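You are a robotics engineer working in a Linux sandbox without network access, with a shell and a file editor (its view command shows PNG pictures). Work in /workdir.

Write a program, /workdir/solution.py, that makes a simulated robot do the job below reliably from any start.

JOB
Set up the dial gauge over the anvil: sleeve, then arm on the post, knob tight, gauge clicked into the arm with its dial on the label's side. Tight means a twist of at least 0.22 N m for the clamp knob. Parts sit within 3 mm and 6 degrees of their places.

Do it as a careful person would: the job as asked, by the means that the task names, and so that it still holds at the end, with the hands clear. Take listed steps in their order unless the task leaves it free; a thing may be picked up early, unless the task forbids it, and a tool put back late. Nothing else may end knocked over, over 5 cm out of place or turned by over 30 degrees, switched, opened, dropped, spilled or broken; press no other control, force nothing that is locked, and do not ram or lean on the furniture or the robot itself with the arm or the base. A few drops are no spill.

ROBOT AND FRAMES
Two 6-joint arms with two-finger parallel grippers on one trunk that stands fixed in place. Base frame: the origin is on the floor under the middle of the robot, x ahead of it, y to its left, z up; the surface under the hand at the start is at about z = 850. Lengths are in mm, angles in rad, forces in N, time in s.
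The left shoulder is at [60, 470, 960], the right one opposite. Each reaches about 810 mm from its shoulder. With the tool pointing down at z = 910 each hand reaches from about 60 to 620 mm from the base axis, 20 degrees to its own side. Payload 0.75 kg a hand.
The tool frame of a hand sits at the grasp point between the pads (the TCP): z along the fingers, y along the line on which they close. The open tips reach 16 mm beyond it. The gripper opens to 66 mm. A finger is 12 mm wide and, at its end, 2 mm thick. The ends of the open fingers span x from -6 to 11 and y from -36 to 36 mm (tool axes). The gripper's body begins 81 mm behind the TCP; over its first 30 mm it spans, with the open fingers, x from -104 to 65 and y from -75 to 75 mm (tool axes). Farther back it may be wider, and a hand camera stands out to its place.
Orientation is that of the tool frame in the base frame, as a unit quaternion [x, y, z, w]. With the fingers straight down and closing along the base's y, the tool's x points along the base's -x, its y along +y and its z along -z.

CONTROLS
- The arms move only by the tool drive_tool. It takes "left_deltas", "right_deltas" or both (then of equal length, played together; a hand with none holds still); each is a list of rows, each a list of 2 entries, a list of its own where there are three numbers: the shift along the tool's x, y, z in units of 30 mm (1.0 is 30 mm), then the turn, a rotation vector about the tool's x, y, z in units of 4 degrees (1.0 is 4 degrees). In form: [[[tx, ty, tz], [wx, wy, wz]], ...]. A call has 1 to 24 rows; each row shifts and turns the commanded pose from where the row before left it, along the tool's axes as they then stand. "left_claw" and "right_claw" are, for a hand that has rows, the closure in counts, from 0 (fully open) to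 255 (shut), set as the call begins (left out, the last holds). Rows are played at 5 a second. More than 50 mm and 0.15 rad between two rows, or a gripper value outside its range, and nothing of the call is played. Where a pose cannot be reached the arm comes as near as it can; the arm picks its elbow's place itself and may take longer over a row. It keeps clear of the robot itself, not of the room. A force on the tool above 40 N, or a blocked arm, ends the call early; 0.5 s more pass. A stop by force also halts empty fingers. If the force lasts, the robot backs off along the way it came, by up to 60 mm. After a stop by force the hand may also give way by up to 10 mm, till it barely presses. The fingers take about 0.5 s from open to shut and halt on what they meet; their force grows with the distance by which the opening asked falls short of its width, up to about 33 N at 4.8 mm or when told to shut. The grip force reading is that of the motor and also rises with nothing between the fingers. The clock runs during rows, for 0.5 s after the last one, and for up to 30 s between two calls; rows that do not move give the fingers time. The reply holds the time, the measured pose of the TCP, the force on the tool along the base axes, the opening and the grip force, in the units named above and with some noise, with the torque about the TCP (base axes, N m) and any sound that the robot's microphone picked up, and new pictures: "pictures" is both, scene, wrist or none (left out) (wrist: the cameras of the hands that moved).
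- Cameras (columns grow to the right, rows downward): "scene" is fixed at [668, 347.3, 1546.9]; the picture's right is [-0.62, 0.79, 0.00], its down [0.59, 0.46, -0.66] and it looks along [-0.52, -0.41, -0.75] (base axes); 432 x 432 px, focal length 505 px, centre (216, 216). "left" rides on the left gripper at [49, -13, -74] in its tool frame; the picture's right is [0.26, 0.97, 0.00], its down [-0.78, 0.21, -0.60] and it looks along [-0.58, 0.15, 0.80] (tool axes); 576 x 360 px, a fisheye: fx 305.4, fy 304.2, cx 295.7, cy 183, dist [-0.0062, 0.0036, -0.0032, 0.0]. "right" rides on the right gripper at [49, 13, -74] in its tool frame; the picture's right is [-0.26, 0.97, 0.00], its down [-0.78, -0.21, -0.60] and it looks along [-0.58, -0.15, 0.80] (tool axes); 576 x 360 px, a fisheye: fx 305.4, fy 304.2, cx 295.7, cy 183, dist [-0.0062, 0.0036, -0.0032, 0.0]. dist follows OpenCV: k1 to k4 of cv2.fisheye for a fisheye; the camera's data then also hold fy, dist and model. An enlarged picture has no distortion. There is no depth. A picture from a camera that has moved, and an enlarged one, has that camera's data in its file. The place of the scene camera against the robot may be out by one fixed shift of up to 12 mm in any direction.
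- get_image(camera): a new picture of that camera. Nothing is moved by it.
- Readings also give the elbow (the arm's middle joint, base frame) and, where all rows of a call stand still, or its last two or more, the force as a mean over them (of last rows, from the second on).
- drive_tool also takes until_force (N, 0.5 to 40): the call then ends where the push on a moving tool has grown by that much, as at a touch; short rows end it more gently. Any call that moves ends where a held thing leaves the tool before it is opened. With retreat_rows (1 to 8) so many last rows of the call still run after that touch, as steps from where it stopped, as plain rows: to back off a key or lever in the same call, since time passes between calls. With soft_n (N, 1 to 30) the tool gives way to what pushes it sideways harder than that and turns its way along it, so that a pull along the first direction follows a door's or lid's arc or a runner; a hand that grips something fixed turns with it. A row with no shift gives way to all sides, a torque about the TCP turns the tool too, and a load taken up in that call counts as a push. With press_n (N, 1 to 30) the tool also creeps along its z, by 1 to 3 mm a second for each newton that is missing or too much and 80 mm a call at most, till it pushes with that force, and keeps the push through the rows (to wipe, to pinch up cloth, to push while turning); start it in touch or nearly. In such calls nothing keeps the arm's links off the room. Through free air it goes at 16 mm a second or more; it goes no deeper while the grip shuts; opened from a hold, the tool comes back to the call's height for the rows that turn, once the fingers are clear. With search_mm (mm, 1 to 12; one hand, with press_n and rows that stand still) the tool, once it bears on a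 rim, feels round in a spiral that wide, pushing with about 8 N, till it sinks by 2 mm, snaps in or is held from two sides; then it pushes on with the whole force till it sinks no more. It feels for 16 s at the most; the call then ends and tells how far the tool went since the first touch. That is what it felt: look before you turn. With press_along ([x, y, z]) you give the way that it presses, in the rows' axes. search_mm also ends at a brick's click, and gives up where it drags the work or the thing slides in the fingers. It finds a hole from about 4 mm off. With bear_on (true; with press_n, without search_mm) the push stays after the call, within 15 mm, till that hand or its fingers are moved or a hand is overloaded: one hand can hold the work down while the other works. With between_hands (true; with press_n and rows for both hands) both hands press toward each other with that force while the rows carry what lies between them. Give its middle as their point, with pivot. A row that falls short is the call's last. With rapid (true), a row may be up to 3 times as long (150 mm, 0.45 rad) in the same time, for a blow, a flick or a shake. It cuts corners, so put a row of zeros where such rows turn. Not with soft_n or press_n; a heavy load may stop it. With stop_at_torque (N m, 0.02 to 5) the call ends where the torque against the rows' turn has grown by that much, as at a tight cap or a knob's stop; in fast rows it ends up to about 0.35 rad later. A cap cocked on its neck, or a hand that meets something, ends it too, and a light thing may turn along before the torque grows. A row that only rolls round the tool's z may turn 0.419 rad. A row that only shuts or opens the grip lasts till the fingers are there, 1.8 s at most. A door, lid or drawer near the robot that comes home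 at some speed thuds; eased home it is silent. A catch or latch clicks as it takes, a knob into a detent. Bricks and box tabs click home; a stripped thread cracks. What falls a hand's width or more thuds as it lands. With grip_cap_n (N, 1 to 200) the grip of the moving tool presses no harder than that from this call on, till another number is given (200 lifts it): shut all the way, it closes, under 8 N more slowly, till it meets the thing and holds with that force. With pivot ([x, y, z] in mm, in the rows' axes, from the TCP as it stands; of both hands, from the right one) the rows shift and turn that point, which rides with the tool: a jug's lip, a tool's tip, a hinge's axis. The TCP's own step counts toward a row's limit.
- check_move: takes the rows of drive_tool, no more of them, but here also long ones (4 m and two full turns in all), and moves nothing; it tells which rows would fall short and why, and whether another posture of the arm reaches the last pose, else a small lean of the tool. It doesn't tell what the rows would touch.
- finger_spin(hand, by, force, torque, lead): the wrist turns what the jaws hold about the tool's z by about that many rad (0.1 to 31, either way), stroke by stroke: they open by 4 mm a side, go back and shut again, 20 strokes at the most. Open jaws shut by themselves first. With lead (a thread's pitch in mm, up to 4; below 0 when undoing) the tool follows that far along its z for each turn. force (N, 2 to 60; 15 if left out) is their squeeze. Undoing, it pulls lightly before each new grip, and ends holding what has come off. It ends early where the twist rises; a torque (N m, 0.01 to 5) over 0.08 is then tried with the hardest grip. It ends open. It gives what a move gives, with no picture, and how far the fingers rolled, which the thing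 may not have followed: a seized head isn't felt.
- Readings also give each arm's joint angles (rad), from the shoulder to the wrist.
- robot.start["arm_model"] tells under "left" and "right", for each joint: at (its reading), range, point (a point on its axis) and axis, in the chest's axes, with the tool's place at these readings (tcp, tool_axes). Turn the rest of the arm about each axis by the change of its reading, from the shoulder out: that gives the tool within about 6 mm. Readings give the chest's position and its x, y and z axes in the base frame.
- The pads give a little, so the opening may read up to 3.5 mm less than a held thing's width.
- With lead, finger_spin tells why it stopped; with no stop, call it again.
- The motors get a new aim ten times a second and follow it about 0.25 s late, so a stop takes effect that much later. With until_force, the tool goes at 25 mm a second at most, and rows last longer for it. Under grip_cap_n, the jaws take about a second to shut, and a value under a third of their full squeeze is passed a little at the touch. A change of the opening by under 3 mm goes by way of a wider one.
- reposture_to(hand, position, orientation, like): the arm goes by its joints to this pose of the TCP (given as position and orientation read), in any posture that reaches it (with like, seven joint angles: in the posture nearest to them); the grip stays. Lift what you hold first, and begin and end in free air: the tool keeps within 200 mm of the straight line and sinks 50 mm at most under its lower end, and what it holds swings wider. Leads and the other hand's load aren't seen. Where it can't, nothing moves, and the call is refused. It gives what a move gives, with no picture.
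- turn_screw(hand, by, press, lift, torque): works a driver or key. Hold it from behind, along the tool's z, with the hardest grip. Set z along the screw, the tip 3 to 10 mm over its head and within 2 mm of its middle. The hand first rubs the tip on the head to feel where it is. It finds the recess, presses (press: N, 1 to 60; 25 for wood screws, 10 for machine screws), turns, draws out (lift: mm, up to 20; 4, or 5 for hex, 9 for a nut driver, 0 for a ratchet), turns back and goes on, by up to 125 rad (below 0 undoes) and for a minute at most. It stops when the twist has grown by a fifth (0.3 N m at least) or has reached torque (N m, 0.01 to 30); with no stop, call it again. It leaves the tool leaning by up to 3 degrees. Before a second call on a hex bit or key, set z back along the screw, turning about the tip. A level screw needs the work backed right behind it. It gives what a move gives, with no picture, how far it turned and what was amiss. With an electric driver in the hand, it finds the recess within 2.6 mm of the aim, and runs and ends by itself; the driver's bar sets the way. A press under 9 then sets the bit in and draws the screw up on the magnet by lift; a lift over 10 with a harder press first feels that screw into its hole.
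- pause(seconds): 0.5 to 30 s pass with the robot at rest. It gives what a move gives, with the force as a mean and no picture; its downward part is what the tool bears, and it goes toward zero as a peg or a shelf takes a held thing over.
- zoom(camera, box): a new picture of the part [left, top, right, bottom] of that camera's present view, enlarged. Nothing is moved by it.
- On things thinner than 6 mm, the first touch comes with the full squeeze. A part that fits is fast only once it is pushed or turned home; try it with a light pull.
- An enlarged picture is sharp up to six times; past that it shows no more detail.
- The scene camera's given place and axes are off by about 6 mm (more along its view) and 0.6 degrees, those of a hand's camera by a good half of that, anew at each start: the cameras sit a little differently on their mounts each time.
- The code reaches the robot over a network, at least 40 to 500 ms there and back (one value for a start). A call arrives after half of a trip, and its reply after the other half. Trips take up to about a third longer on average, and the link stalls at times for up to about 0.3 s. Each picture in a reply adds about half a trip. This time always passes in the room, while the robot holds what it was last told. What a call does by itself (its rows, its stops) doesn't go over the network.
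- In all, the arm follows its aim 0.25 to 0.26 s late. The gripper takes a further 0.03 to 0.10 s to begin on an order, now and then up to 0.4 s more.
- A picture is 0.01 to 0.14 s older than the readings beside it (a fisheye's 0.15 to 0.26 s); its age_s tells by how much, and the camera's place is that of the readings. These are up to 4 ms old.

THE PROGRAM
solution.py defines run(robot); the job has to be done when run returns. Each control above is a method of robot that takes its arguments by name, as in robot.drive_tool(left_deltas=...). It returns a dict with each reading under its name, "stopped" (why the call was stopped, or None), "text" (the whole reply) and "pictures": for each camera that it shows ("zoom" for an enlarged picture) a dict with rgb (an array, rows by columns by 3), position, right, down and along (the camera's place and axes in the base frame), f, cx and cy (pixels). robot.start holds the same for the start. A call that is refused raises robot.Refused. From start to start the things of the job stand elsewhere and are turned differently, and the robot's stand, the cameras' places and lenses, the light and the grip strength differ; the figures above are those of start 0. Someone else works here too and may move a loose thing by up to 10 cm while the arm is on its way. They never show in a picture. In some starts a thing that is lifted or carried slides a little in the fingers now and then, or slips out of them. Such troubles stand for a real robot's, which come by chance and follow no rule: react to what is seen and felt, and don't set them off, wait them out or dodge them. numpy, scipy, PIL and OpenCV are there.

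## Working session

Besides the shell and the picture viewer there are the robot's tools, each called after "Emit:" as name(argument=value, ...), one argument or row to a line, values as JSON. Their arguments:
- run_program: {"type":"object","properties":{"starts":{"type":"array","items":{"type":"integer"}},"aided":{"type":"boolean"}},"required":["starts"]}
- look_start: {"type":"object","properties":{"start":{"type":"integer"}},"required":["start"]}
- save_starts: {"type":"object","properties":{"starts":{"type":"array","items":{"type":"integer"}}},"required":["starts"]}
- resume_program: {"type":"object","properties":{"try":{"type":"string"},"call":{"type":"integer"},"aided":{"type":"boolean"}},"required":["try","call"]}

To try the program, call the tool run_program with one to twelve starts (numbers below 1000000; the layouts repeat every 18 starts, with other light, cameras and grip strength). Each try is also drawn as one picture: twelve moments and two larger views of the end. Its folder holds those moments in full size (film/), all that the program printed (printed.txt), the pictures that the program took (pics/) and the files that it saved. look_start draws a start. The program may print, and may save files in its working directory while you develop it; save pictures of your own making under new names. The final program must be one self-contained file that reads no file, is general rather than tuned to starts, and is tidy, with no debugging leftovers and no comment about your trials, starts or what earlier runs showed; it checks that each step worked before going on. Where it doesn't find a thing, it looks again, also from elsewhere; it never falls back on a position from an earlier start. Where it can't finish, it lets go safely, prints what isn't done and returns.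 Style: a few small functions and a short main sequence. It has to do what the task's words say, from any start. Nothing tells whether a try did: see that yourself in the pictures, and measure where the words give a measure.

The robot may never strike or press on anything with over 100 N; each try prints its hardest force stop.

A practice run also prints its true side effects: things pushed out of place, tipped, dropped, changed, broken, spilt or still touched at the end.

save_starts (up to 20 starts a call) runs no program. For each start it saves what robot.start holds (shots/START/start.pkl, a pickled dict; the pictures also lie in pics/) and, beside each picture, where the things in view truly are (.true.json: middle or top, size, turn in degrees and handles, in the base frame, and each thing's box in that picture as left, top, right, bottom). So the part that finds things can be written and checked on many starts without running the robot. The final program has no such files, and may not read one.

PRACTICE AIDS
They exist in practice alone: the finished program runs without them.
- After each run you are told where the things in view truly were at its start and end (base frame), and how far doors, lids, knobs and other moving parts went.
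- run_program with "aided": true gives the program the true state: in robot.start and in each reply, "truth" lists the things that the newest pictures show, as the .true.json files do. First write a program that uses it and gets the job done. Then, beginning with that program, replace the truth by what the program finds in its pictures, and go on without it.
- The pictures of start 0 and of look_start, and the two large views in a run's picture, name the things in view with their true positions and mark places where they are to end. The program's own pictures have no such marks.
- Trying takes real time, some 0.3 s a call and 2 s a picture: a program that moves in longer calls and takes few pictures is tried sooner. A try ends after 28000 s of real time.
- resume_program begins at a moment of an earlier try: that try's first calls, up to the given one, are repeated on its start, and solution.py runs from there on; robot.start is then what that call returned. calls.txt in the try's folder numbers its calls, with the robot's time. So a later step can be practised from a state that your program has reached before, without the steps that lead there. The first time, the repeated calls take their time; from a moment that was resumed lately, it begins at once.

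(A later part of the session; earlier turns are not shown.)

```bash
cd /workdir; cut -c1-330 runs/004_start1/printed.txt | tail -n +27 | grep -v '^left' | cut -c1-330 | head -90; python3 -c "
import cv2,numpy as np
ims=[cv2.imread(f'runs/004_start1/pics/00{i}_zoom.png') for i in range(1,7)]
print([i.shape for i in ims])
ims=[cv2.resize(i,(560,560),interpolation=cv2.INTER_CUBIC) for i in ims]
cv2.imwrite('tmp/a.png',np.vstack([np.hstack(ims[:3]),np.hstack(ims[3:])]))
"
```

```text
right_wrist_torque: [-0.03, 0.05, 0.02]
right_width: 66.0
right_grasp_force: 0.1
right_joint angles: [0.869, 0.082, 0.0, 1.421, 0.002, 1.656, 0.866]
right_elbow: [113.9, -405.8, 1254.0]
right joints allow a turn about the tool's z of: [2.094, -3.84]
chest position: [-0.1, 0.1, 959.9]
chest axes: [[1.0, 0.0, 0.0], [0.0, 1.0, 0.0], [0.0, 0.0, 1.0]]
dict_keys(['stopped', 'text', 't', 'left_position', 'left_orientation', 'left_contact_force', 'left_mean force', 'left_wrist_torque', 'left_width', 'left_grasp_force', 'left_joint angles', 'left_elbow', 'right_position', 'right_orientation', 'right_contact_force', 'right_mean force', 'right_wrist_torque', 'right_width', 'right_g
7.8 [305.1, -179.5, 1044.0] [-0.002, 1.0, -0.007, -0.006] [4.8, 5.7, 2.3]
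9.3 [304.7, -180.2, 1018.6] [-0.001, 1.0, -0.004, -0.003] [2.2, 1.4, 2.6]
10.9 [304.7, -179.9, 989.9] [-0.001, 1.0, -0.003, -0.003] [0.8, 1.0, 3.6]
12.2 [304.7, -179.8, 989.4] [-0.001, 1.0, -0.003, -0.003] [0.8, 1.2, 3.3]
13.5 [304.6, -179.9, 989.2] [-0.001, 1.0, -0.003, -0.003] [0.5, 0.2, 3.4]
14.8 [304.5, -180.0, 988.9] [-0.001, 1.0, -0.003, -0.003] [0.3, -0.1, 2.5]
0 1 16.0 [304.2, -180.5, 988.0] [-0.001, 1.0, -0.004, -0.003] [2.3, 2.1, 2.3] [0.869, 0.096, 0.0, 1.693, 0.002, 1.363, 0.866]
0 1 17.1 [303.9, -180.7, 987.6] [-0.001, 1.0, -0.005, -0.004] [2.4, 1.8, 2.3] [0.869, 0.098, 0.0, 1.695, 0.002, 1.363, 0.867]
0 1 18.2 [303.2, -181.3, 986.5] [0.0, 1.0, -0.006, -0.005] [4.0, 2.9, 1.6] [0.871, 0.096, 0.0, 1.698, 0.002, 1.363, 0.869]
0 1 19.4 [302.1, -180.5, 986.3] [0.0, 1.0, -0.006, -0.005] [3.6, 2.8, 2.0] [0.874, 0.096, 0.0, 1.698, 0.002, 1.363, 0.873]
0 1 20.5 [301.4, -181.0, 985.5] [0.0, 1.0, -0.008, -0.006] [4.2, 3.3, 1.5] [0.874, 0.096, 0.0, 1.702, 0.002, 1.363, 0.873]
0 1 21.6 [299.7, -181.5, 984.2] [0.0, 1.0, -0.009, -0.008] [4.9, 5.0, 1.9] [0.876, 0.096, 0.0, 1.707, 0.002, 1.363, 0.876]
0 1 22.8 [298.9, -181.0, 983.5] [0.0, 1.0, -0.01, -0.008] [5.2, 5.6, 1.0] [0.88, 0.096, 0.0, 1.709, 0.002, 1.361, 0.878]
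0 1 23.9 [298.2, -180.6, 983.5] [0.0, 1.0, -0.01, -0.008] [5.6, 4.4, 2.3] [0.881, 0.096, 0.0, 1.71, 0.002, 1.361, 0.88]
0 -1 25.0 [298.1, -180.7, 983.4] [0.0, 1.0, -0.01, -0.008] [3.9, 4.9, 1.1] [0.881, 0.096, 0.0, 1.71, 0.002, 1.361, 0.88]
0 -1 26.1 [298.0, -180.7, 983.4] [-0.001, 1.0, -0.01, -0.008] [2.3, 4.2, 0.7] [0.883, 0.096, 0.0, 1.71, 0.002, 1.361, 0.88]
0 -1 27.2 [297.9, -180.8, 983.4] [-0.001, 1.0, -0.01, -0.008] [1.5, 2.7, 0.2] [0.883, 0.096, 0.0, 1.71, 0.002, 1.361, 0.88]
0 -1 28.4 [297.9, -180.8, 983.4] [-0.001, 1.0, -0.01, -0.008] [0.4, 0.7, -1.3] [0.881, 0.094, 0.0, 1.71, 0.002, 1.361, 0.88]
0 -1 29.5 [298.0, -180.8, 983.5] [-0.002, 1.0, -0.01, -0.008] [-1.9, -0.6, -1.9] [0.881, 0.094, 0.0, 1.71, 0.002, 1.361, 0.878]
0 -1 30.6 [298.7, -181.5, 983.6] [-0.002, 1.0, -0.01, -0.009] [-3.1, -2.6, -2.3] [0.88, 0.094, 0.0, 1.71, 0.002, 1.363, 0.876]
0 -1 31.7 [299.0, -181.6, 983.7] [-0.002, 1.0, -0.01, -0.008] [-3.8, -2.7, -2.1] [0.88, 0.096, 0.0, 1.709, 0.002, 1.363, 0.874]
0 -1 32.9 [299.8, -181.9, 983.9] [-0.002, 1.0, -0.01, -0.008] [-5.7, -5.1, -1.9] [0.876, 0.096, 0.0, 1.709, 0.002, 1.363, 0.873]
1 1 34.0 [300.2, -181.5, 984.3] [-0.002, 1.0, -0.009, -0.008] [-5.3, -4.9, -2.4] [0.876, 0.096, 0.0, 1.707, 0.002, 1.363, 0.873]
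1 1 35.1 [301.2, -180.5, 984.9] [-0.002, 1.0, -0.009, -0.008] [-5.5, -5.8, -3.2] [0.876, 0.099, 0.0, 1.698, 0.002, 1.367, 0.873]
1 1 36.2 [301.5, -180.1, 984.4] [-0.002, 1.0, -0.009, -0.008] [-4.4, -5.7, -1.9] [0.876, 0.103, 0.0, 1.696, 0.002, 1.367, 0.873]
1 1 37.4 [301.7, -180.0, 984.6] [-0.002, 1.0, -0.009, -0.008] [-4.8, -5.3, -2.4] [0.876, 0.103, 0.0, 1.696, 0.002, 1.367, 0.873]
1 1 38.5 [302.4, -179.0, 984.7] [-0.002, 1.0, -0.009, -0.008] [-4.8, -6.6, -2.2] [0.876, 0.106, 0.0, 1.691, 0.002, 1.368, 0.873]
1 1 39.6 [302.5, -178.7, 984.7] [-0.002, 1.0, -0.009, -0.008] [-4.4, -5.5, -2.2] [0.876, 0.108, 0.0, 1.689, 0.002, 1.368, 0.873]
1 1 40.7 [303.4, -177.5, 985.3] [-0.001, 1.0, -0.009, -0.007] [-4.2, -6.4, -2.8] [0.876, 0.112, 0.0, 1.682, 0.002, 1.37, 0.873]
1 1 41.9 [302.6, -176.5, 985.1] [0.0, 1.0, -0.009, -0.008] [-3.9, -6.0, -3.2] [0.88, 0.113, 0.0, 1.682, 0.002, 1.37, 0.878]
1 -1 43.0 [302.7, -176.3, 985.3] [0.0, 1.0, -0.009, -0.007] [-2.9, -4.1, -1.9] [0.88, 0.113, 0.0, 1.681, 0.002, 1.37, 0.878]
1 -1 44.1 [302.8, -176.2, 985.4] [0.0, 1.0, -0.009, -0.007] [-1.6, -1.7, -0.4] [0.88, 0.113, 0.0, 1.681, 0.002, 1.37, 0.878]
1 -1 45.2 [302.9, -176.0, 985.4] [-0.001, 1.0, -0.008, -0.007] [1.7, 1.5, 0.8] [0.88, 0.113, 0.0, 1.681, 0.002, 1.37, 0.878]
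1 -1 46.4 [303.0, -176.0, 985.3] [-0.001, 1.0, -0.008, -0.007] [2.6, 4.3, 1.8] [0.88, 0.113, 0.0, 1.681, 0.002, 1.368, 0.878]
1 -1 47.5 [303.0, -176.0, 985.1] [-0.002, 1.0, -0.008, -0.007] [2.6, 5.4, 1.7] [0.88, 0.113, 0.0, 1.681, 0.002, 1.368, 0.876]
1 -1 48.6 [303.2, -176.7, 984.6] [-0.002, 1.0, -0.008, -0.007] [3.6, 5.6, 2.1] [0.878, 0.113, 0.0, 1.682, 0.002, 1.368, 0.874]
1 -1 49.7 [303.4, -177.6, 984.0] [-0.002, 1.0, -0.009, -0.008] [3.9, 6.0, 1.6] [0.876, 0.113, 0.0, 1.686, 0.002, 1.368, 0.873]
1 -1 50.9 [303.6, -178.4, 983.7] [-0.002, 1.0, -0.01, -0.008] [4.2, 6.7, 1.7] [0.874, 0.113, 0.0, 1.688, 0.002, 1.368, 0.871]
2 1 52.0 [303.6, -178.4, 983.2] [-0.002, 1.0, -0.009, -0.008] [4.1, 6.0, 1.0] [0.874, 0.112, 0.0, 1.689, 0.002, 1.365, 0.871]
2 1 53.1 [303.2, -178.9, 982.2] [-0.002, 1.0, -0.01, -0.008] [4.2, 7.3, 2.3] [0.874, 0.112, 0.0, 1.693, 0.002, 1.363, 0.871]
2 1 54.2 [303.3, -178.8, 981.7] [-0.002, 1.0, -0.009, -0.008] [4.3, 6.7, 1.4] [0.874, 0.112, 0.0, 1.695, 0.002, 1.36, 0.869]
2 1 55.4 [303.4, -178.8, 980.9] [-0.002, 1.0, -0.008, -0.007] [3.7, 6.0, 1.5] [0.874, 0.112, 0.0, 1.698, 0.002, 1.354, 0.869]
2 1 56.5 [303.5, -178.8, 980.5] [-0.002, 1.0, -0.008, -0.007] [4.0, 4.6, 1.7] [0.874, 0.112, 0.0, 1.698, 0.002, 1.353, 0.869]
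2 1 57.6 [303.6, -178.9, 979.7] [-0.002, 1.0, -0.008, -0.007] [2.9, 3.9, 2.1] [0.874, 0.112, 0.0, 1.702, 0.002, 1.349, 0.869]
2 1 58.8 [303.6, -178.9, 978.7] [-0.002, 1.0, -0.007, -0.006] [4.5, 5.3, 1.9] [0.873, 0.112, 0.0, 1.707, 0.002, 1.344, 0.869]
2 1 59.9 [303.7, -178.8, 978.2] [-0.002, 1.0, -0.007, -0.006] [2.6, 4.1, 2.1] [0.873, 0.112, 0.0, 1.709, 0.002, 1.34, 0.869]
2 -1 61.0 [303.8, -179.1, 977.8] [-0.002, 1.0, -0.007, -0.006] [3.3, 3.0, 0.7] [0.873, 0.11, 0.0, 1.709, 0.002, 1.34, 0.869]
2 -1 62.1 [303.5, -179.5, 977.8] [-0.002, 1.0, -0.008, -0.007] [1.8, 2.7, 0.4] [0.873, 0.11, 0.0, 1.709, 0.002, 1.342, 0.869]
2 -1 63.2 [302.7, -180.5, 978.0] [-0.002, 1.0, -0.01, -0.009] [1.0, 1.7, -0.9] [0.873, 0.11, 0.0, 1.709, 0.002, 1.347, 0.869]
2 -1 64.3 [302.7, -180.6, 978.1] [-0.002, 1.0, -0.01, -0.009] [1.3, 1.5, -0.7] [0.873, 0.11, 0.0, 1.709, 0.002, 1.349, 0.869]
2 -1 65.5 [302.2, -181.0, 977.9] [-0.001, 1.0, -0.011, -0.01] [1.2, 1.3, -1.8] [0.873, 0.11, 0.0, 1.709, 0.002, 1.353, 0.869]
2 -1 66.6 [301.6, -181.5, 978.5] [-0.001, 1.0, -0.012, -0.01] [-0.4, 1.7, -2.5] [0.873, 0.11, 0.0, 1.709, 0.002, 1.356, 0.869]
2 -1 67.7 [301.2, -182.0, 978.8] [-0.001, 1.0, -0.014, -0.011] [-0.2, 0.7, -4.1] [0.873, 0.11, 0.0, 1.709, 0.002, 1.36, 0.869]
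2 -1 68.8 [301.3, -182.3, 979.9] [-0.001, 1.0, -0.014, -0.012] [-2.3, -0.9, -2.9] [0.873, 0.11, 0.0, 1.705, 0.002, 1.365, 0.869]
{'stopped': None, 'text': 'right hand would fall short: row 1, 2 (row 1: the arm is stretched; short by 66.0 mm and 0.0 rad; no clear posture reaches the last pose from here)', 'right hand would fall short': 'row 1, 2 (row 1: the arm is stretched; short by 66.0 mm and 0.0 rad; no clear posture reaches the last pose from here)', 
[(432, 432, 3), (432, 432, 3), (432, 432, 3), (432, 432, 3), (432, 432, 3), (576, 576, 3)]
```

View /workdir/tmp/a.png

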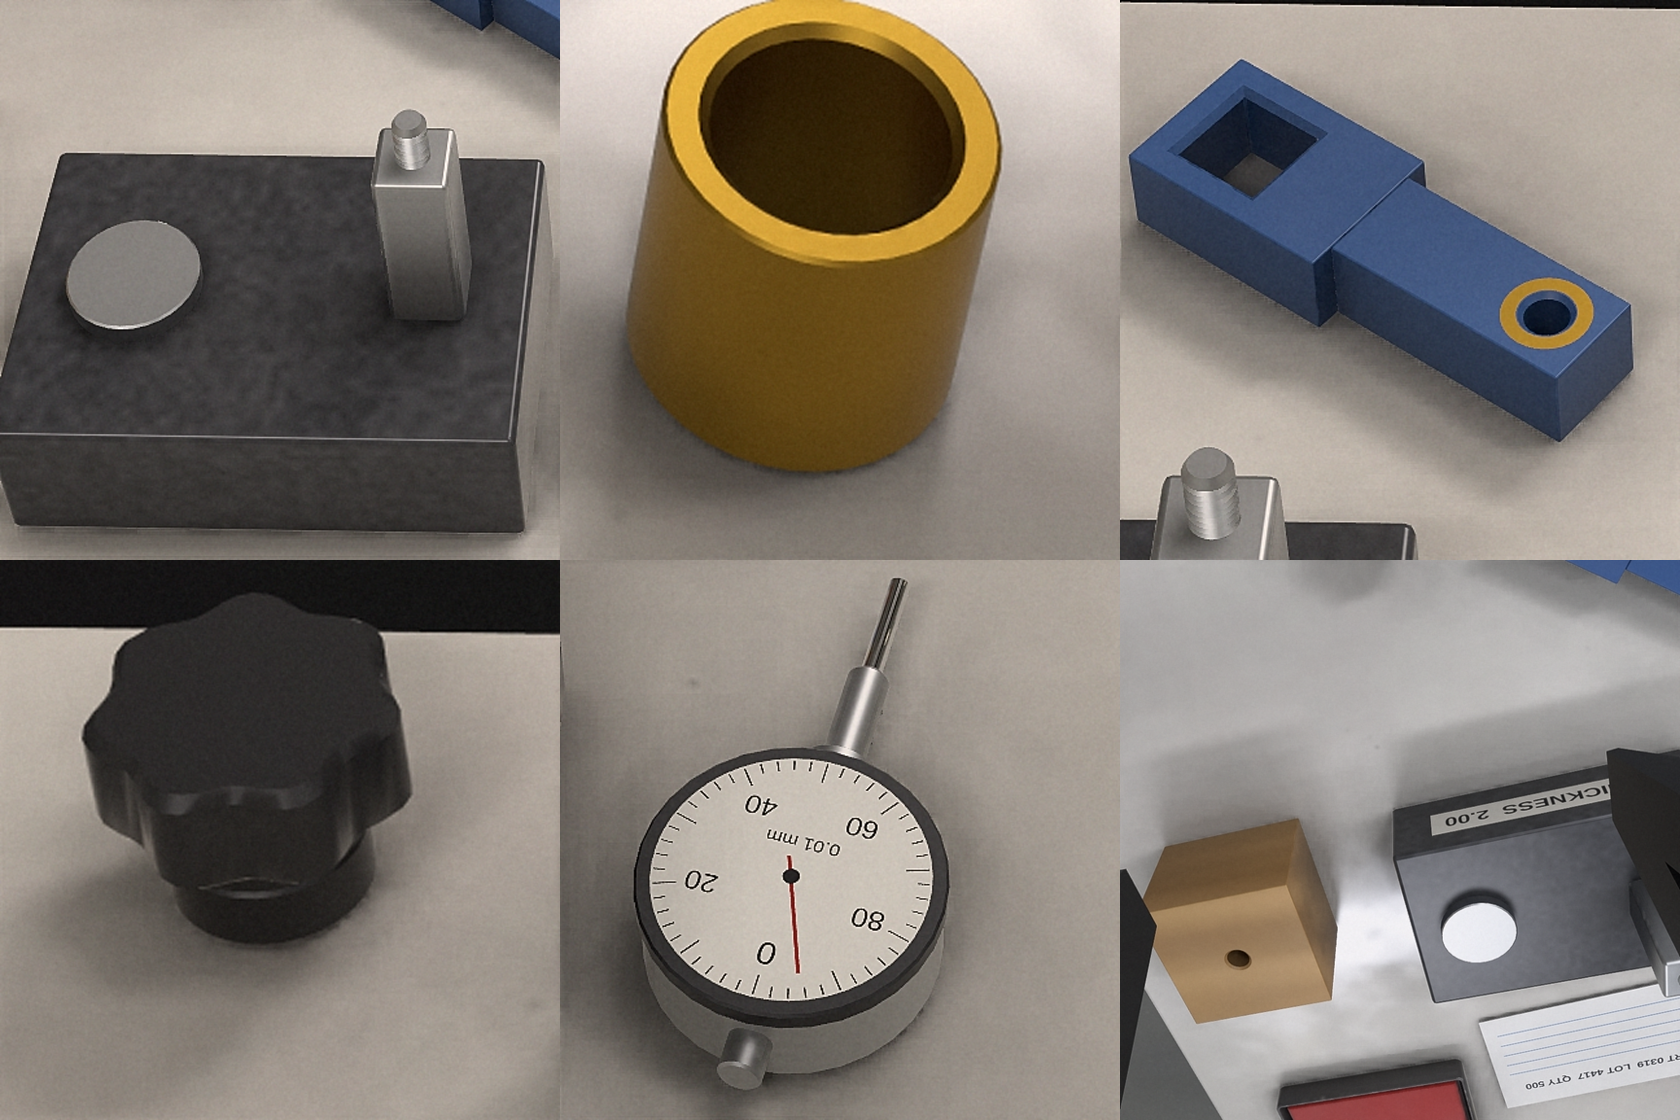

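```bash
cd /workdir; for i in 6 7 8; do cat runs/004_start1/pics/00${i}_zoom.json; echo; done; cat runs/004_start1/pics/000_right.json; echo; grep -n "rgb" runs/004_start1/printed.txt | tail -3 | cut -c150-400; grep -n "mean force\|allow" runs/004_start1/printed.txt | cut -c1-200 | head -5; python3 -c "
import cv2,numpy as np
ims=[cv2.imread(f'runs/004_start1/pics/00{i}_zoom.png') for i in (7,8)]+[cv2.imread('runs/004_start1/pics/000_right.png')]
print([i.shape for i in ims])
H=576
cv2.imwrite('tmp/a.png',np.hstack([np.pad(i,((0,H-i.shape[0]),(0,0),(0,0))) for i in ims]))
"; ls -la runs/004_start1/pics | head -30; stat -c '%y %n' runs/004_start1/pics/*zoom.png runs/004_start1/*.*
```

```text
{"position": [257.0, -165.7, 1149.8], "right": [0.2532, 0.9673, -0.0148], "down": [0.7834, -0.196, 0.5898], "along": [0.5676, -0.1609, -0.8074], "f": 788.5, "cx": 274.2, "cy": 388.5, "age_s": 0.182}
{"position": [257.0, -165.7, 1149.7], "right": [0.2532, 0.9673, -0.0149], "down": [0.7834, -0.1959, 0.5898], "along": [0.5676, -0.161, -0.8074], "f": 474.8, "cx": 165.0, "cy": 448.1, "age_s": 0.159}
{"position": [257.0, -165.7, 1149.7], "right": [0.2532, 0.9673, -0.0149], "down": [0.7834, -0.1959, 0.5898], "along": [0.5676, -0.161, -0.8074], "f": 134.3, "cx": 287.8, "cy": 287.8, "age_s": 0.181}
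{"position": [256.4, -166.1, 1150.0], "right": [0.2534, 0.9672, -0.0176], "down": [0.7847, -0.1949, 0.5884], "along": [0.5657, -0.163, -0.8083], "f": 305.4, "cx": 295.7, "cy": 183.0, "fy": 304.2, "dist": [-0.0062, 0.0036, -0.0032, 0.0], "model": "fisheye", "age_s": 0.159}
ray([ 0.5676, -0.1609, -0.8074]), 'f': 788.5, 'cx': 274.2, 'cy': 388.5, 'age_s': 0.182, 'rgb': (576, 576, 3)}
ray([ 0.5676, -0.161 , -0.8074]), 'f': 474.8, 'cx': 165.0, 'cy': 448.1, 'age_s': 0.159, 'rgb': (576, 576, 3)}
ray([ 0.5676, -0.161 , -0.8074]), 'f': 134.3, 'cx': 287.8, 'cy': 287.8, 'age_s': 0.181, 'rgb': (576, 576, 3)}
17:left_mean force: [1.09, -2.28, 1.44]
26:right_mean force: [1.55, 1.55, 1.7]
32:right joints allow a turn about the tool's z of: [2.094, -3.84]
35:dict_keys(['stopped', 'text', 't', 'left_position', 'left_orientation', 'left_contact_force', 'left_mean force', 'left_wrist_torque', 'left_width', 'left_grasp_force', 'left_joint angles', 'left_el
[(576, 576, 3), (576, 576, 3), (360, 576, 3)]
total 3416
drwxr-xr-x 2 agent agent   4096 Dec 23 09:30 .
drwxr-xr-x 4 agent agent   4096 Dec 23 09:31 ..
-rw-r--r-- 1 agent agent    268 Jan  1  1970 000_left.json
-rw-r--r-- 1 agent agent 310930 Jan  1  1970 000_left.png
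-rw-r--r-- 1 agent agent    272 Jan  1  1970 000_right.json
-rw-r--r-- 1 agent agent 274188 Jan  1  1970 000_right.png
-rw-r--r-- 1 agent agent    193 Jan  1  1970 000_scene.json
-rw-r--r-- 1 agent agent 282199 Jan  1  1970 000_scene.png
-rw-r--r-- 1 agent agent    195 Jan  1  1970 001_zoom.json
-rw-r--r-- 1 agent agent 265038 Jan  1  1970 001_zoom.png
-rw-r--r-- 1 agent agent    196 Jan  1  1970 002_zoom.json
-rw-r--r-- 1 agent agent 263709 Jan  1  1970 002_zoom.png
-rw-r--r-- 1 agent agent    195 Jan  1  1970 003_zoom.json
-rw-r--r-- 1 agent agent 274725 Jan  1  1970 003_zoom.png
-rw-r--r-- 1 agent agent    196 Jan  1  1970 004_zoom.json
-rw-r--r-- 1 agent agent 254342 Jan  1  1970 004_zoom.png
-rw-r--r-- 1 agent agent    195 Jan  1  1970 005_zoom.json
-rw-r--r-- 1 agent agent 277762 Jan  1  1970 005_zoom.png
-rw-r--r-- 1 agent agent    198 Jan  1  1970 006_zoom.json
-rw-r--r-- 1 agent agent 398667 Jan  1  1970 006_zoom.png
-rw-r--r-- 1 agent agent    198 Jan  1  1970 007_zoom.json
-rw-r--r-- 1 agent agent 409523 Jan  1  1970 007_zoom.png
-rw-r--r-- 1 agent agent    198 Jan  1  1970 008_zoom.json
-rw-r--r-- 1 agent agent 414781 Jan  1  1970 008_zoom.png
1970-01-01 00:00:00.000000000 +0000 runs/004_start1/pics/001_zoom.png
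1970-01-01 00:00:00.000000000 +0000 runs/004_start1/pics/002_zoom.png
1970-01-01 00:00:00.000000000 +0000 runs/004_start1/pics/003_zoom.png
1970-01-01 00:00:00.000000000 +0000 runs/004_start1/pics/004_zoom.png
1970-01-01 00:00:00.000000000 +0000 runs/004_start1/pics/005_zoom.png
1970-01-01 00:00:00.000000000 +0000 runs/004_start1/pics/006_zoom.png
1970-01-01 00:00:00.000000000 +0000 runs/004_start1/pics/007_zoom.png
1970-01-01 00:00:00.000000000 +0000 runs/004_start1/pics/008_zoom.png
1970-01-01 00:00:00.000000000 +0000 runs/004_start1/calls.txt
1970-01-01 00:00:00.000000000 +0000 runs/004_start1/film.png
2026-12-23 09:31:26.675544254 +0000 runs/004_start1/printed.txt
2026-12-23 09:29:45.690746143 +0000 runs/004_start1/solution.py
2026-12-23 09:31:26.678523073 +0000 runs/004_start1/zooms.pkl
```

View /workdir/tmp/a.png

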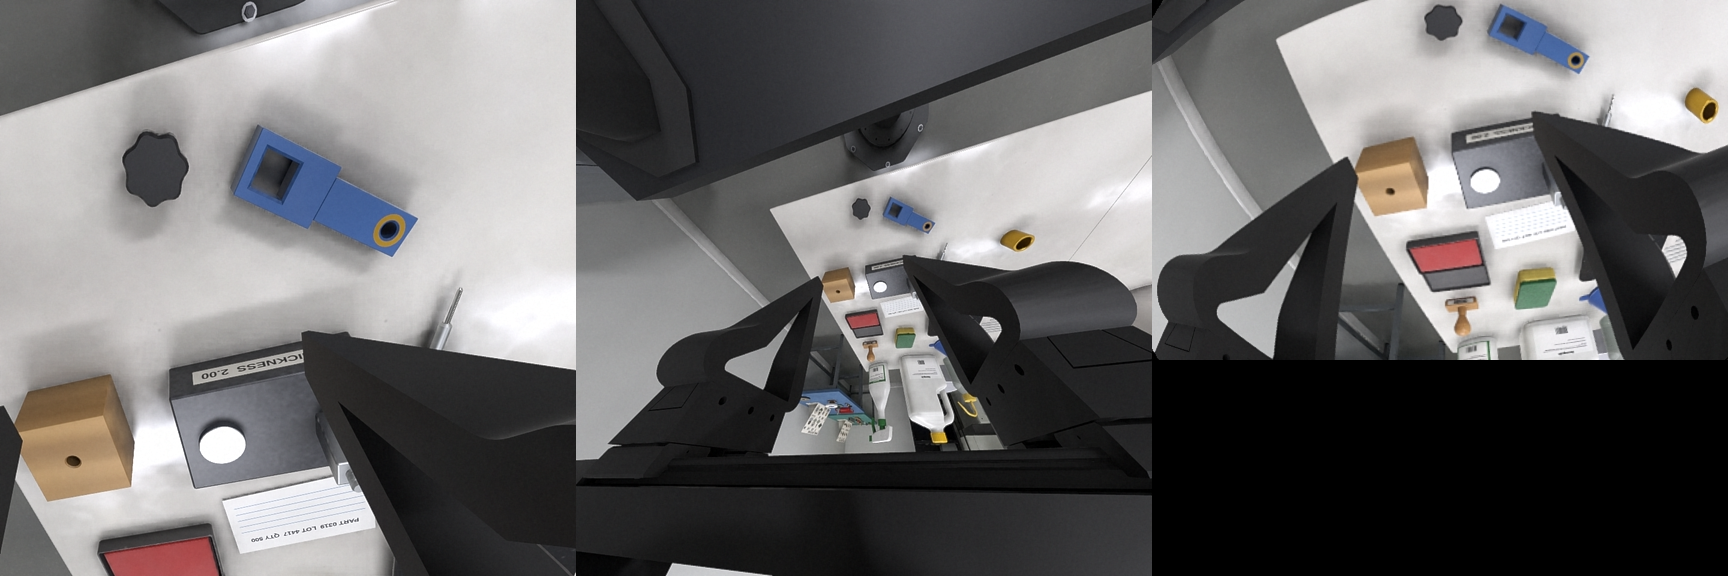

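View /workdir/runs/004_start1/film.png

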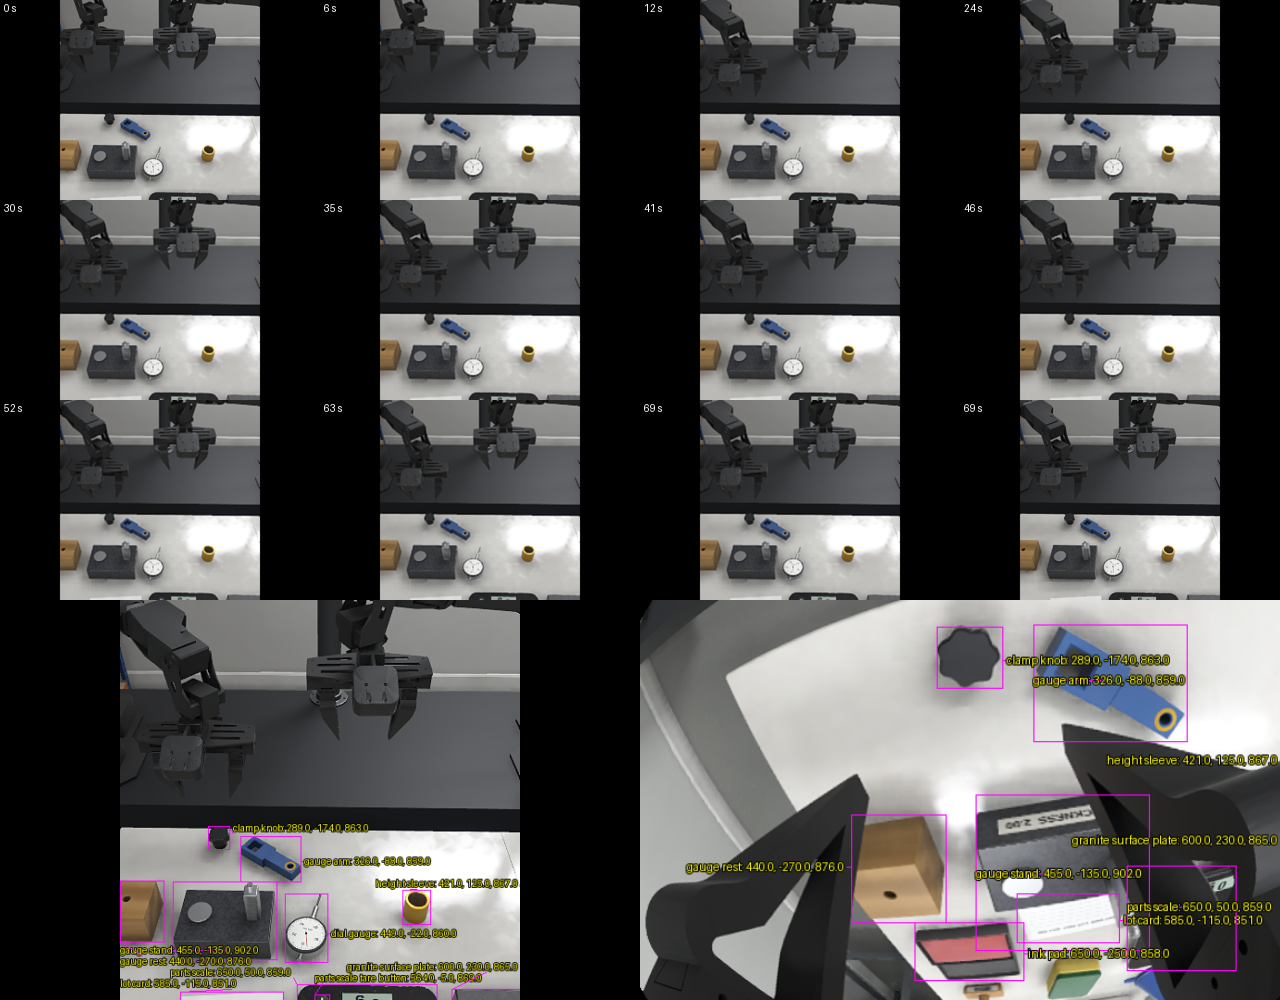

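```bash
cd /workdir
python3 -c "
import pickle,numpy as np
np.set_printoptions(precision=2,suppress=True,linewidth=200)
from scipy.spatial.transform import Rotation as R
for i in range(18):
    d=pickle.load(open(f'shots/{i}/start.pkl','rb'))
    s=''
    for h in ['left','right']:
        m=d['arm_model'][h]; P=np.array(m['point']);A=np.array(m['axis']); at=m['at']
        # back to zero config
        T=np.eye(4); out=[]
        for j in range(7):
            out.append((T[:3,:3]@P[j]+T[:3,3],T[:3,:3]@A[j]))
            if np.linalg.norm(A[j])>0:
                Rm=R.from_rotvec(-at[j]*A[j]/np.linalg.norm(A[j])).as_matrix(); M=np.eye(4);M[:3,:3]=Rm;M[:3,3]=P[j]-Rm@P[j]; T=T@M
        tcp=T[:3,:3]@m['tcp']+T[:3,3]
        if i==0:
            for o in out: print(o)
            print(tcp,T[:3,:3]@np.array(m['tool_axes']).T)
        s+=f'{h} {out[1][0]} {out[3][0]} {out[5][0]} {tcp}'
    p=d['pictures']['right']
    print(i,s,d['chest position'],p['f'],p['cx'],p['cy'],d['pictures']['left']['f'],d['pictures']['scene']['f'],d['right_width'])
"
```

```text
(array([ 60., 470., -48.]), array([ 0.,  0., -1.]))
(array([ 60., 470.,  -0.]), array([-0.,  1.,  0.]))
(array([ 60., 470.,  -0.]), array([0., 0., 0.]))
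(array([119.58, 470.05, 299.99]), array([-0.,  1.,  0.]))
(array([119.54, 470.04, 500.01]), array([-0.,  0., -1.]))
(array([119.63, 470.03, 600.01]), array([-0.,  1., -0.]))
(array([119.7 , 470.  , 704.74]), array([-0., -0., -1.]))
[119.64 469.94 799.76] [[ 1.  0. -0.]
 [-0.  1.  0.]
 [ 0.  0.  1.]]
(array([  60. , -470. ,  -48.1]), array([0., 0., 1.]))
(array([  60., -470.,   -0.]), array([-0.,  1.,  0.]))
(array([  60., -470.,    0.]), array([0., 0., 0.]))
(array([ 119.51, -470.03,  300.04]), array([-0.,  1.,  0.]))
(array([ 119.52, -470.04,  500.08]), array([ 0., -0.,  1.]))
(array([ 119.51, -469.95,  600.06]), array([0., 1., 0.]))
(array([ 119.48, -469.97,  704.88]), array([-0., -0.,  1.]))
[ 119.37 -470.05  799.81] [[ 1. -0. -0.]
 [ 0.  1. -0.]
 [ 0.  0.  1.]]
0 left [ 60. 470.  -0.] [119.58 470.05 299.99] [119.63 470.03 600.01] [119.64 469.94 799.76]right [  60. -470.   -0.] [ 119.51 -470.03  300.04] [ 119.51 -469.95  600.06] [ 119.37 -470.05  799.81] [0.0, -0.0, 960.0] 305.4 295.7 183.0 305.4 504.8 66.0
1 left [ 60. 470.   0.] [119.59 469.98 300.02] [119.59 470.06 599.99] [119.56 470.1  799.76]right [  60. -470.    0.] [ 119.57 -470.03  300.05] [ 119.63 -470.05  600.01] [ 119.5  -470.09  799.75] [-0.1, 0.1, 959.9] 305.4 295.7 183.0 305.4 556.3 66.0
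2 left [ 60. 470.  -0.] [119.56 470.03 300.01] [119.56 470.02 600.01] [119.51 469.96 799.76]right [  60. -470.    0.] [ 119.62 -470.    299.97] [ 119.63 -469.99  599.96] [ 119.63 -469.99  799.7 ] [-0.1, -0.1, 960.0] 305.4 295.7 183.0 305.4 593.5 66.0
3 left [ 60. 470.   0.] [119.6  470.03 300.02] [119.54 470.02 600.03] [119.46 470.07 799.78]right [  60. -470.    0.] [ 119.5  -470.02  299.99] [ 119.52 -470.05  600.03] [ 119.42 -470.03  799.77] [0.0, -0.1, 960.0] 305.4 295.7 183.0 305.4 593.5 66.0
4 left [ 60. 470.   0.] [119.54 469.96 300.04] [119.53 469.97 600.03] [119.45 470.02 799.77]right [  60. -470.    0.] [ 119.61 -470.    300.04] [ 119.67 -469.99  600.  ] [ 119.65 -469.96  799.74] [-0.0, -0.1, 960.1] 305.4 295.7 183.0 305.4 593.5 66.1
5 left [ 60. 470.  -0.] [119.6  470.01 300.03] [119.68 470.   599.94] [119.6  470.05 799.68]right [  60. -470.    0.] [ 119.59 -469.98  299.97] [ 119.59 -469.98  599.95] [ 119.5  -470.01  799.7 ] [-0.1, 0.1, 960.1] 305.4 295.7 183.0 305.4 504.7 66.0
6 left [ 60. 470.   0.] [119.55 470.06 300.  ] [119.6  469.97 599.99] [119.58 470.02 799.73]right [  60. -470.    0.] [ 119.57 -469.97  300.02] [ 119.51 -469.99  599.95] [ 119.38 -470.    799.69] [0.1, 0.0, 960.1] 305.4 295.7 183.0 305.4 593.5 66.1
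7 left [ 60. 470.   0.] [119.59 469.99 300.05] [119.59 469.98 599.96] [119.52 470.01 799.71]right [  60. -470.    0.] [ 119.56 -470.03  300.04] [ 119.64 -469.96  600.03] [ 119.61 -470.    799.68] [0.1, 0.1, 959.9] 305.4 295.7 183.0 305.4 589.7 65.9
8 left [ 60. 470.   0.] [119.51 469.98 300.  ] [119.47 470.02 600.01] [119.35 469.99 799.75]right [  60. -470.   -0.] [ 119.56 -469.95  299.96] [ 119.55 -469.95  599.95] [ 119.53 -469.97  799.69] [-0.2, 0.1, 959.9] 305.4 295.7 183.0 305.4 532.8 65.9
9 left [ 60. 470.   0.] [119.52 469.99 300.01] [119.6  470.01 600.06] [119.6  470.05 799.79]right [  60. -470.    0.] [ 119.59 -469.98  299.98] [ 119.49 -469.99  599.95] [ 119.35 -469.99  799.69] [-0.1, 0.2, 960.2] 305.4 295.7 183.0 305.4 510.1 65.9
10 left [ 60. 470.   0.] [119.58 469.98 300.05] [119.63 470.01 600.05] [119.62 469.95 799.81]right [  60. -470.    0.] [ 119.6  -469.97  300.01] [ 119.65 -469.99  599.91] [ 119.55 -469.97  799.65] [0.0, -0.1, 960.1] 305.4 295.7 183.0 305.4 578.1 65.9
11 left [ 60. 470.   0.] [119.52 470.02 300.03] [119.59 469.99 600.06] [119.54 469.98 799.8 ]right [  60. -470.    0.] [ 119.53 -469.98  299.96] [ 119.54 -470.    600.  ] [ 119.45 -470.01  799.75] [-0.1, -0.0, 959.9] 305.4 295.7 183.0 305.4 576.4 66.0
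12 left [ 60. 470.   0.] [119.5  469.99 299.96] [119.51 469.96 600.  ] [119.43 469.99 799.76]right [  60. -470.    0.] [ 119.52 -469.96  299.98] [ 119.52 -469.98  600.07] [ 119.52 -469.91  799.8 ] [-0.1, 0.0, 959.9] 305.4 295.7 183.0 305.4 562.1 66.1
13 left [ 60. 470.  -0.] [119.5  469.98 299.97] [119.48 470.02 600.06] [119.45 469.94 799.81]right [  60. -470.   -0.] [ 119.53 -470.01  300.01] [ 119.54 -469.96  600.06] [ 119.45 -469.93  799.81] [-0.1, -0.0, 960.1] 305.4 295.7 183.0 305.4 462.3 66.0
14 left [ 60. 470.   0.] [119.55 470.02 299.97] [119.51 469.95 600.01] [119.55 469.97 799.76]right [  60. -470.    0.] [ 119.56 -470.    299.99] [ 119.48 -470.01  600.  ] [ 119.42 -470.03  799.74] [-0.1, 0.1, 960.0] 305.4 295.7 183.0 305.4 494.8 66.0
15 left [ 60. 470.   0.] [119.59 469.97 299.97] [119.65 470.04 599.94] [119.63 469.95 799.68]right [  60. -470.    0.] [ 119.53 -470.01  299.97] [ 119.52 -469.99  599.97] [ 119.43 -470.05  799.72] [-0.1, -0.1, 959.8] 305.4 295.7 183.0 305.4 467.4 65.9
16 left [ 60. 470.   0.] [119.54 469.95 300.02] [119.51 469.95 600.03] [119.46 470.02 799.77]right [  60. -470.    0.] [ 119.59 -470.01  300.  ] [ 119.61 -470.    599.95] [ 119.59 -469.95  799.69] [-0.0, 0.2, 960.1] 305.4 295.7 183.0 305.4 593.5 66.0
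17 left [ 60. 470.   0.] [119.56 470.05 300.02] [119.55 470.   600.  ] [119.44 470.04 799.75]right [  60. -470.    0.] [ 119.56 -469.96  300.02] [ 119.61 -469.99  599.99] [ 119.56 -470.04  799.74] [-0.3, -0.1, 960.1] 305.4 295.7 183.0 305.4 513.5 65.9
```

```bash
cd /workdir; mkdir -p dev; cat > dev/kin.py <<'EOF'
import numpy as np
from scipy.spatial.transform import Rotation

# ---------------------------------------------------------------- frames

X, Y, Z = np.eye(3)


def unit(v):
    return v / np.maximum(np.linalg.norm(v, axis=-1, keepdims=True), 1e-12)


def frame(rot=np.eye(3), at=(0, 0, 0)):
    t = np.eye(4)
    t[:3, :3], t[:3, 3] = rot, at
    return t


def shift(x=0.0, y=0.0, z=0.0):
    return frame(at=(x, y, z))


def turn(axis, angle):
    c, s = np.cos(angle), np.sin(angle)
    x, y, z = axis
    return frame(c * np.eye(3) + s * np.array([[0, -z, y], [z, 0, -x], [-y, x, 0]])
                 + (1 - c) * np.outer(axis, axis))


def inv(t):
    return frame(t[:3, :3].T, -t[:3, :3].T @ t[:3, 3])


def apply(t, points):
    return np.asarray(points, float) @ t[:3, :3].T + t[:3, 3]


def motion(step):
    """The frame of a shift and a rotation vector (six numbers)."""
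    return frame(Rotation.from_rotvec(step[3:]).as_matrix(), step[:3])


def step_of(t):
    return np.r_[t[:3, 3], Rotation.from_matrix(t[:3, :3]).as_rotvec()]


def wrap(angle):
    return (angle + np.pi) % (2 * np.pi) - np.pi


def yaw_of(t):
    return np.arctan2(t[1, 0], t[0, 0])


# ---------------------------------------------------------------- arm kinematics

SHOULDER = {"left": np.array([60.0, 470, 960]), "right": np.array([60.0, -470, 960])}
ELBOW_OFFSET, UPPER_ARM, FOREARM, WRIST = 59.55, 300.0, 300.0, 199.75
JOINT_LOW = np.array([-3.0, -1.7, 0.40, -2.9, -1.75, -2.95])
JOINT_HIGH = np.array([3.0, 1.18, 2.9, 2.9, 2.13, 2.95])


def forward(side, q):
    return (frame(at=SHOULDER[side]) @ turn(Z, q[0]) @ turn(Y, q[1]) @ shift(ELBOW_OFFSET, 0, UPPER_ARM)
            @ turn(Y, q[2]) @ shift(z=FOREARM) @ turn(Z, q[3]) @ turn(Y, q[4]) @ turn(Z, q[5]) @ shift(z=WRIST))


def inverse(side, pose):
    """Joint angles for a tool pose (elbow up, wrist bent down); a pose out of reach gets a straight elbow."""
    w = pose[:3, 3] - WRIST * pose[:3, 2] - SHOULDER[side]
    upper, lean = np.hypot(ELBOW_OFFSET, UPPER_ARM), np.arctan2(ELBOW_OFFSET, UPPER_ARM)
    bend = np.arccos(np.clip((w @ w - upper ** 2 - FOREARM ** 2) / (2 * upper * FOREARM), -1, 1))
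    waist = np.arctan2(w[1], w[0])
    lift = (np.arctan2(np.hypot(w[0], w[1]), w[2]) - lean
            - np.arctan2(FOREARM * np.sin(bend), upper + FOREARM * np.cos(bend)))
    r = (turn(Z, waist) @ turn(Y, lift + lean + bend))[:3, :3].T @ pose[:3, :3]
    return np.array([waist, lift, bend + lean, np.arctan2(r[1, 2], r[0, 2]),
                     np.arccos(np.clip(r[2, 2], -1, 1)), np.arctan2(r[2, 1], -r[2, 0])])


def joint_margin(side, pose):
    q = inverse(side, pose)
    return min((q - JOINT_LOW).min(), (JOINT_HIGH - q).min(), q[4] - 0.25)
EOF
cat > dev/rig0.py <<'EOF'
import pickle, numpy as np
from kin import *
class Log:
    """dev wrapper: records all calls"""
    def __init__(s,robot):
        s.robot=robot; s.start=robot.start; s.Refused=robot.Refused; s.f=open('log.pkl','wb'); pickle.dump(('start',{},robot.start),s.f); s.n=0
    def note(s,k,v): pickle.dump((k,v,None),s.f); s.f.flush()
    def __getattr__(s,n):
        def call(**k):
            r=getattr(s.robot,n)(**k); s.n+=1
            pickle.dump((n,k,r),s.f); s.f.flush(); return r
        return call
def load(path):
    out=[]
    with open(path,'rb') as f:
        while True:
            try: out.append(pickle.load(f))
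            except EOFError: return out
def read_pose(r,side):
    return frame(Rotation.from_quat(r[side+'_orientation']).as_matrix(),r[side+'_position'])
class Hand:
    def __init__(s,robot,side):
        s.robot,s.side=robot,side; s.r=robot.start; s.cmd=read_pose(s.r,side)
    @property
    def pose(s): return read_pose(s.r,s.side)
    def play(s,poses,claw=None,**k):
        for i in range(0,len(poses),24):
            rows=[]
            for p in poses[i:i+24]:
                d=step_of(inv(s.cmd)@p); rows.append([(d[:3]/30).tolist(),(d[3:]/np.radians(4)).tolist()]); s.cmd=p
            a={s.side+'_deltas':rows}
            if claw is not None: a[s.side+'_claw']=claw
            s.r=s.robot.drive_tool(**a,**k)
            if s.r['stopped']:
                s.cmd=s.pose; return s.r['stopped']
    def swing(s,goal,claw=None,hold=2):
        a,b=inverse(s.side,s.cmd),inverse(s.side,goal)
        assert joint_margin(s.side,goal)>0,(s.side,b)
        n=1
        while True:
            ps=[forward(s.side,a+(b-a)*t) for t in np.linspace(0,1,n+1)]
            d=np.array([step_of(inv(p)@q) for p,q in zip(ps,ps[1:])])
            if np.linalg.norm(d[:,:3],axis=1).max()<30 and np.linalg.norm(d[:,3:],axis=1).max()<0.13: break
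            n+=1
        return s.play(ps[1:]+[goal]*hold,claw)
    def line(s,goal,step=15,claw=None,hold=1,**k):
        d=step_of(inv(s.cmd)@goal); n=int(max(np.linalg.norm(d[:3])/step,np.linalg.norm(d[3:])/0.1))+1
        return s.play([s.cmd@motion(d*t) for t in np.linspace(0,1,n+1)[1:]]+[goal]*hold,claw,**k)
def down(p,yaw=0,tilt=0):
    """tool down at p; tool -x along yaw; tilt>0 leans the fingers toward yaw"""
    return frame(at=p)@turn(Z,yaw)@turn(Y,np.pi-tilt)
def fisheye_px(side,pose,pts):
    sg=1 if side=='left' else -1
    R=np.array([[0.26*sg,0.97,0],[-0.78,0.21*sg,-0.6],[-0.58,0.15*sg,0.8]])
    d=(apply(inv(pose),pts)-[49,-13*sg,-74])@R.T
    rr=np.hypot(d[:,0],d[:,1]); th=np.arctan2(rr,d[:,2])
    return d[:,:2]*(th/np.maximum(rr,1e-9))[:,None]*305+[295.7,183]
def zoom_at(h,c,rad):
    pts=np.array(c)+rad*np.r_[np.eye(3),-np.eye(3)]
    u=fisheye_px(h.side,h.pose,pts); lo=u.min(0)-15; hi=u.max(0)+15
    box=[int(np.clip(lo[0],0,570)),int(np.clip(lo[1],0,350)),int(np.clip(hi[0],6,576)),int(np.clip(hi[1],6,360))]
    h.r=h.robot.zoom(camera=h.side,box=box); return h.r['pictures']['zoom']
EOF
cat > solution.py <<'EOF'
import sys; sys.path.insert(0,'/workdir/dev')
from rig0 import *
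def run(robot):
    robot=Log(robot)
    T={t['name']:t for t in robot.start['truth']}
    H={s:Hand(robot,s) for s in ('left','right')}
    park={'left':down([250,330,1080],-0.6),'right':down([250,-330,1080],0.6)}
    for s in H: H[s].swing(park[s])
    for s in H:
        h=H[s]
        for n,rad,z in [('gauge stand',85,1030),('gauge stand',85,1005),('height sleeve',30,990),('gauge arm',58,990),('clamp knob',26,990),('dial gauge',62,990),('gauge rest',50,990)]:
            c=np.array(T[n]['centre']); d=c-SHOULDER[s]; az=np.arctan2(d[1],d[0])
            got=0
            for dy,tilt in ([(0,0),(1.2,0),(-1.2,0),(2.4,0),(0,0.35),(0.6,0.35),(-0.6,0.35)] if z!=1005 else [(0,0.5),(2.6,-0.3),(-2.6,-0.3)]):
                P=down(c,az+dy,tilt); p=c-P[:3,2]*(z-c[2])/np.cos(tilt)
                P=down(p,az+dy,tilt)@shift(x=-10)
                if joint_margin(s,P)<=0 or (got>=3 and n!='gauge stand'): continue
                st=h.swing(P); robot.note('view',(s,n)); zoom_at(h,c,rad); got+=1
                if st: print(st)
        h.swing(park[s])
EOF
python3 -c "
import sys,pickle; sys.path.insert(0,'dev')
from rig0 import *
d=pickle.load(open('shots/0/start.pkl','rb'))
for s in ('left','right'):
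    P=read_pose(d,s); q=inverse(s,P); print(q.round(3),d[s+'_joint angles'],np.abs(forward(s,q)-P).max())
print(down([0,0,0],0,0.3).round(2))
"
```

```text
[-6.900e-01  6.400e-02  1.443e+00 -1.000e-03  1.654e+00 -6.880e-01] [0.689, 0.063, 0.0, 1.443, 0.002, 1.655, 0.686] 2.842170943040401e-14
[ 1.080e+00  4.630e-01  8.690e-01 -1.000e-03  1.832e+00  1.072e+00] [1.08, 0.463, 0.0, 0.869, 0.002, 1.833, 1.072] 6.394884621840902e-14
[[-0.96  0.    0.3   0.  ]
 [ 0.    1.    0.    0.  ]
 [-0.3   0.   -0.96  0.  ]
 [ 0.    0.    0.    1.  ]]
```

Emit:
run_program(
  starts=[11],
  aided=true,
)

```text
start 11: the program ran to its end; ended at 146 s after 73 calls; force stops 0; side effects: none; picture: runs/005_start11/film.png
truly, at the start (base frame, mm): height sleeve middle [427.0, 196.0, 867.0], turned 167.0 degrees; gauge arm middle [268.0, -18.0, 859.0], turned 88.0 degrees; clamp knob middle [319.0, -136.0, 863.0], turned 53.0 degrees; dial gauge middle [374.0, 37.0, 860.0], turned -102.0 degrees; gauge stand middle [405.0, -85.0, 902.0], turned -90.0 degrees; gauge rest middle [390.0, -220.0, 876.0], turned -90.0 degrees; parts scale tare button middle [514.0, 45.0, 869.0], slid to -0.0 (shut 0.0, open 2.0); gap gauge middle [550.0, 248.0, 882.0], turned -82.0 degrees; gauge block middle [520.0, 320.0, 884.0], turned -90.0 degrees; granite surface plate middle [550.0, 280.0, 865.0], turned -90.0 degrees; gauge block middle [547.0, 320.0, 884.0], turned -87.0 degrees; lot card middle [535.0, -65.0, 851.0], turned -86.0 degrees; gauge block middle [574.0, 320.0, 884.0], turned -84.0 degrees; parts scale middle [600.0, 100.0, 859.0], turned -90.0 degrees; ink pad middle [600.0, -200.0, 858.0], turned -90.0 degrees; short shim middle [645.0, 264.0, 851.0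], turned -93.0 degrees
truly, at the end (base frame, mm): height sleeve middle [427.0, 196.0, 867.0], turned 167.0 degrees; gauge arm middle [268.0, -18.0, 859.0], turned 88.0 degrees; clamp knob middle [319.0, -136.0, 863.0], turned 53.0 degrees; dial gauge middle [374.0, 37.0, 860.0], turned -102.0 degrees; gauge rest middle [390.0, -220.0, 876.0], turned -90.0 degrees; gauge block middle [520.0, 320.0, 884.0], turned -90.0 degrees; gauge stand middle [405.0, -85.0, 902.0], turned -90.0 degrees; gauge block middle [547.0, 320.0, 884.0], turned -87.0 degrees; gap gauge middle [550.0, 248.0, 882.0], turned -82.0 degrees; granite surface plate middle [550.0, 280.0, 865.0], turned -90.0 degrees; gauge block middle [574.0, 320.0, 884.0], turned -84.0 degrees; ink pad middle [600.0, -200.0, 858.0], turned -90.0 degrees; parts scale tare button middle [514.0, 45.0, 869.0], slid to -0.0 (shut 0.0, open 2.0)
truly, parts that move: parts scale tare button slides from 0 (shut) to 2 (open) mm: -0 at the start, -0 to -0 on the way, -0 at the end
```

```bash
cd /workdir; cat > dev/sheet.py <<'EOF'
import sys,cv2,numpy as np,glob
def sheet(ims,out='tmp/a.png',cols=6,size=300,labels=None):
    t=[]
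    for k,i in enumerate(ims):
        s=size/max(i.shape[:2]); i=cv2.resize(i,None,fx=s,fy=s,interpolation=cv2.INTER_AREA if s<1 else cv2.INTER_CUBIC)
        i=np.pad(i[:size,:size],((0,max(0,size-i.shape[0])),(0,max(0,size-i.shape[1])),(0,0))).copy()
        cv2.putText(i,str(labels[k] if labels else k),(4,16),0,0.5,(0,255,0),1); t.append(i)
    cols=min(cols,len(t))
    while len(t)%cols: t.append(t[0]*0)
    cv2.imwrite(out,np.vstack([np.hstack(t[i:i+cols]) for i in range(0,len(t),cols)]))
if __name__=='__main__':
    f=sorted(glob.glob(sys.argv[1]+'/pics/*zoom.png'))
    sel=eval(sys.argv[2]) if len(sys.argv)>2 else range(len(f))
    sel=[i for i in sel if i<len(f)]
    sheet([cv2.imread(f[i]) for i in sel],cols=int(sys.argv[3]) if len(sys.argv)>3 else 6,size=int(sys.argv[4]) if len(sys.argv)>4 else 300,labels=list(sel))
EOF
python3 dev/sheet.py runs/005_start11 'range(40)' 7 270
```

```text
(no output)
```

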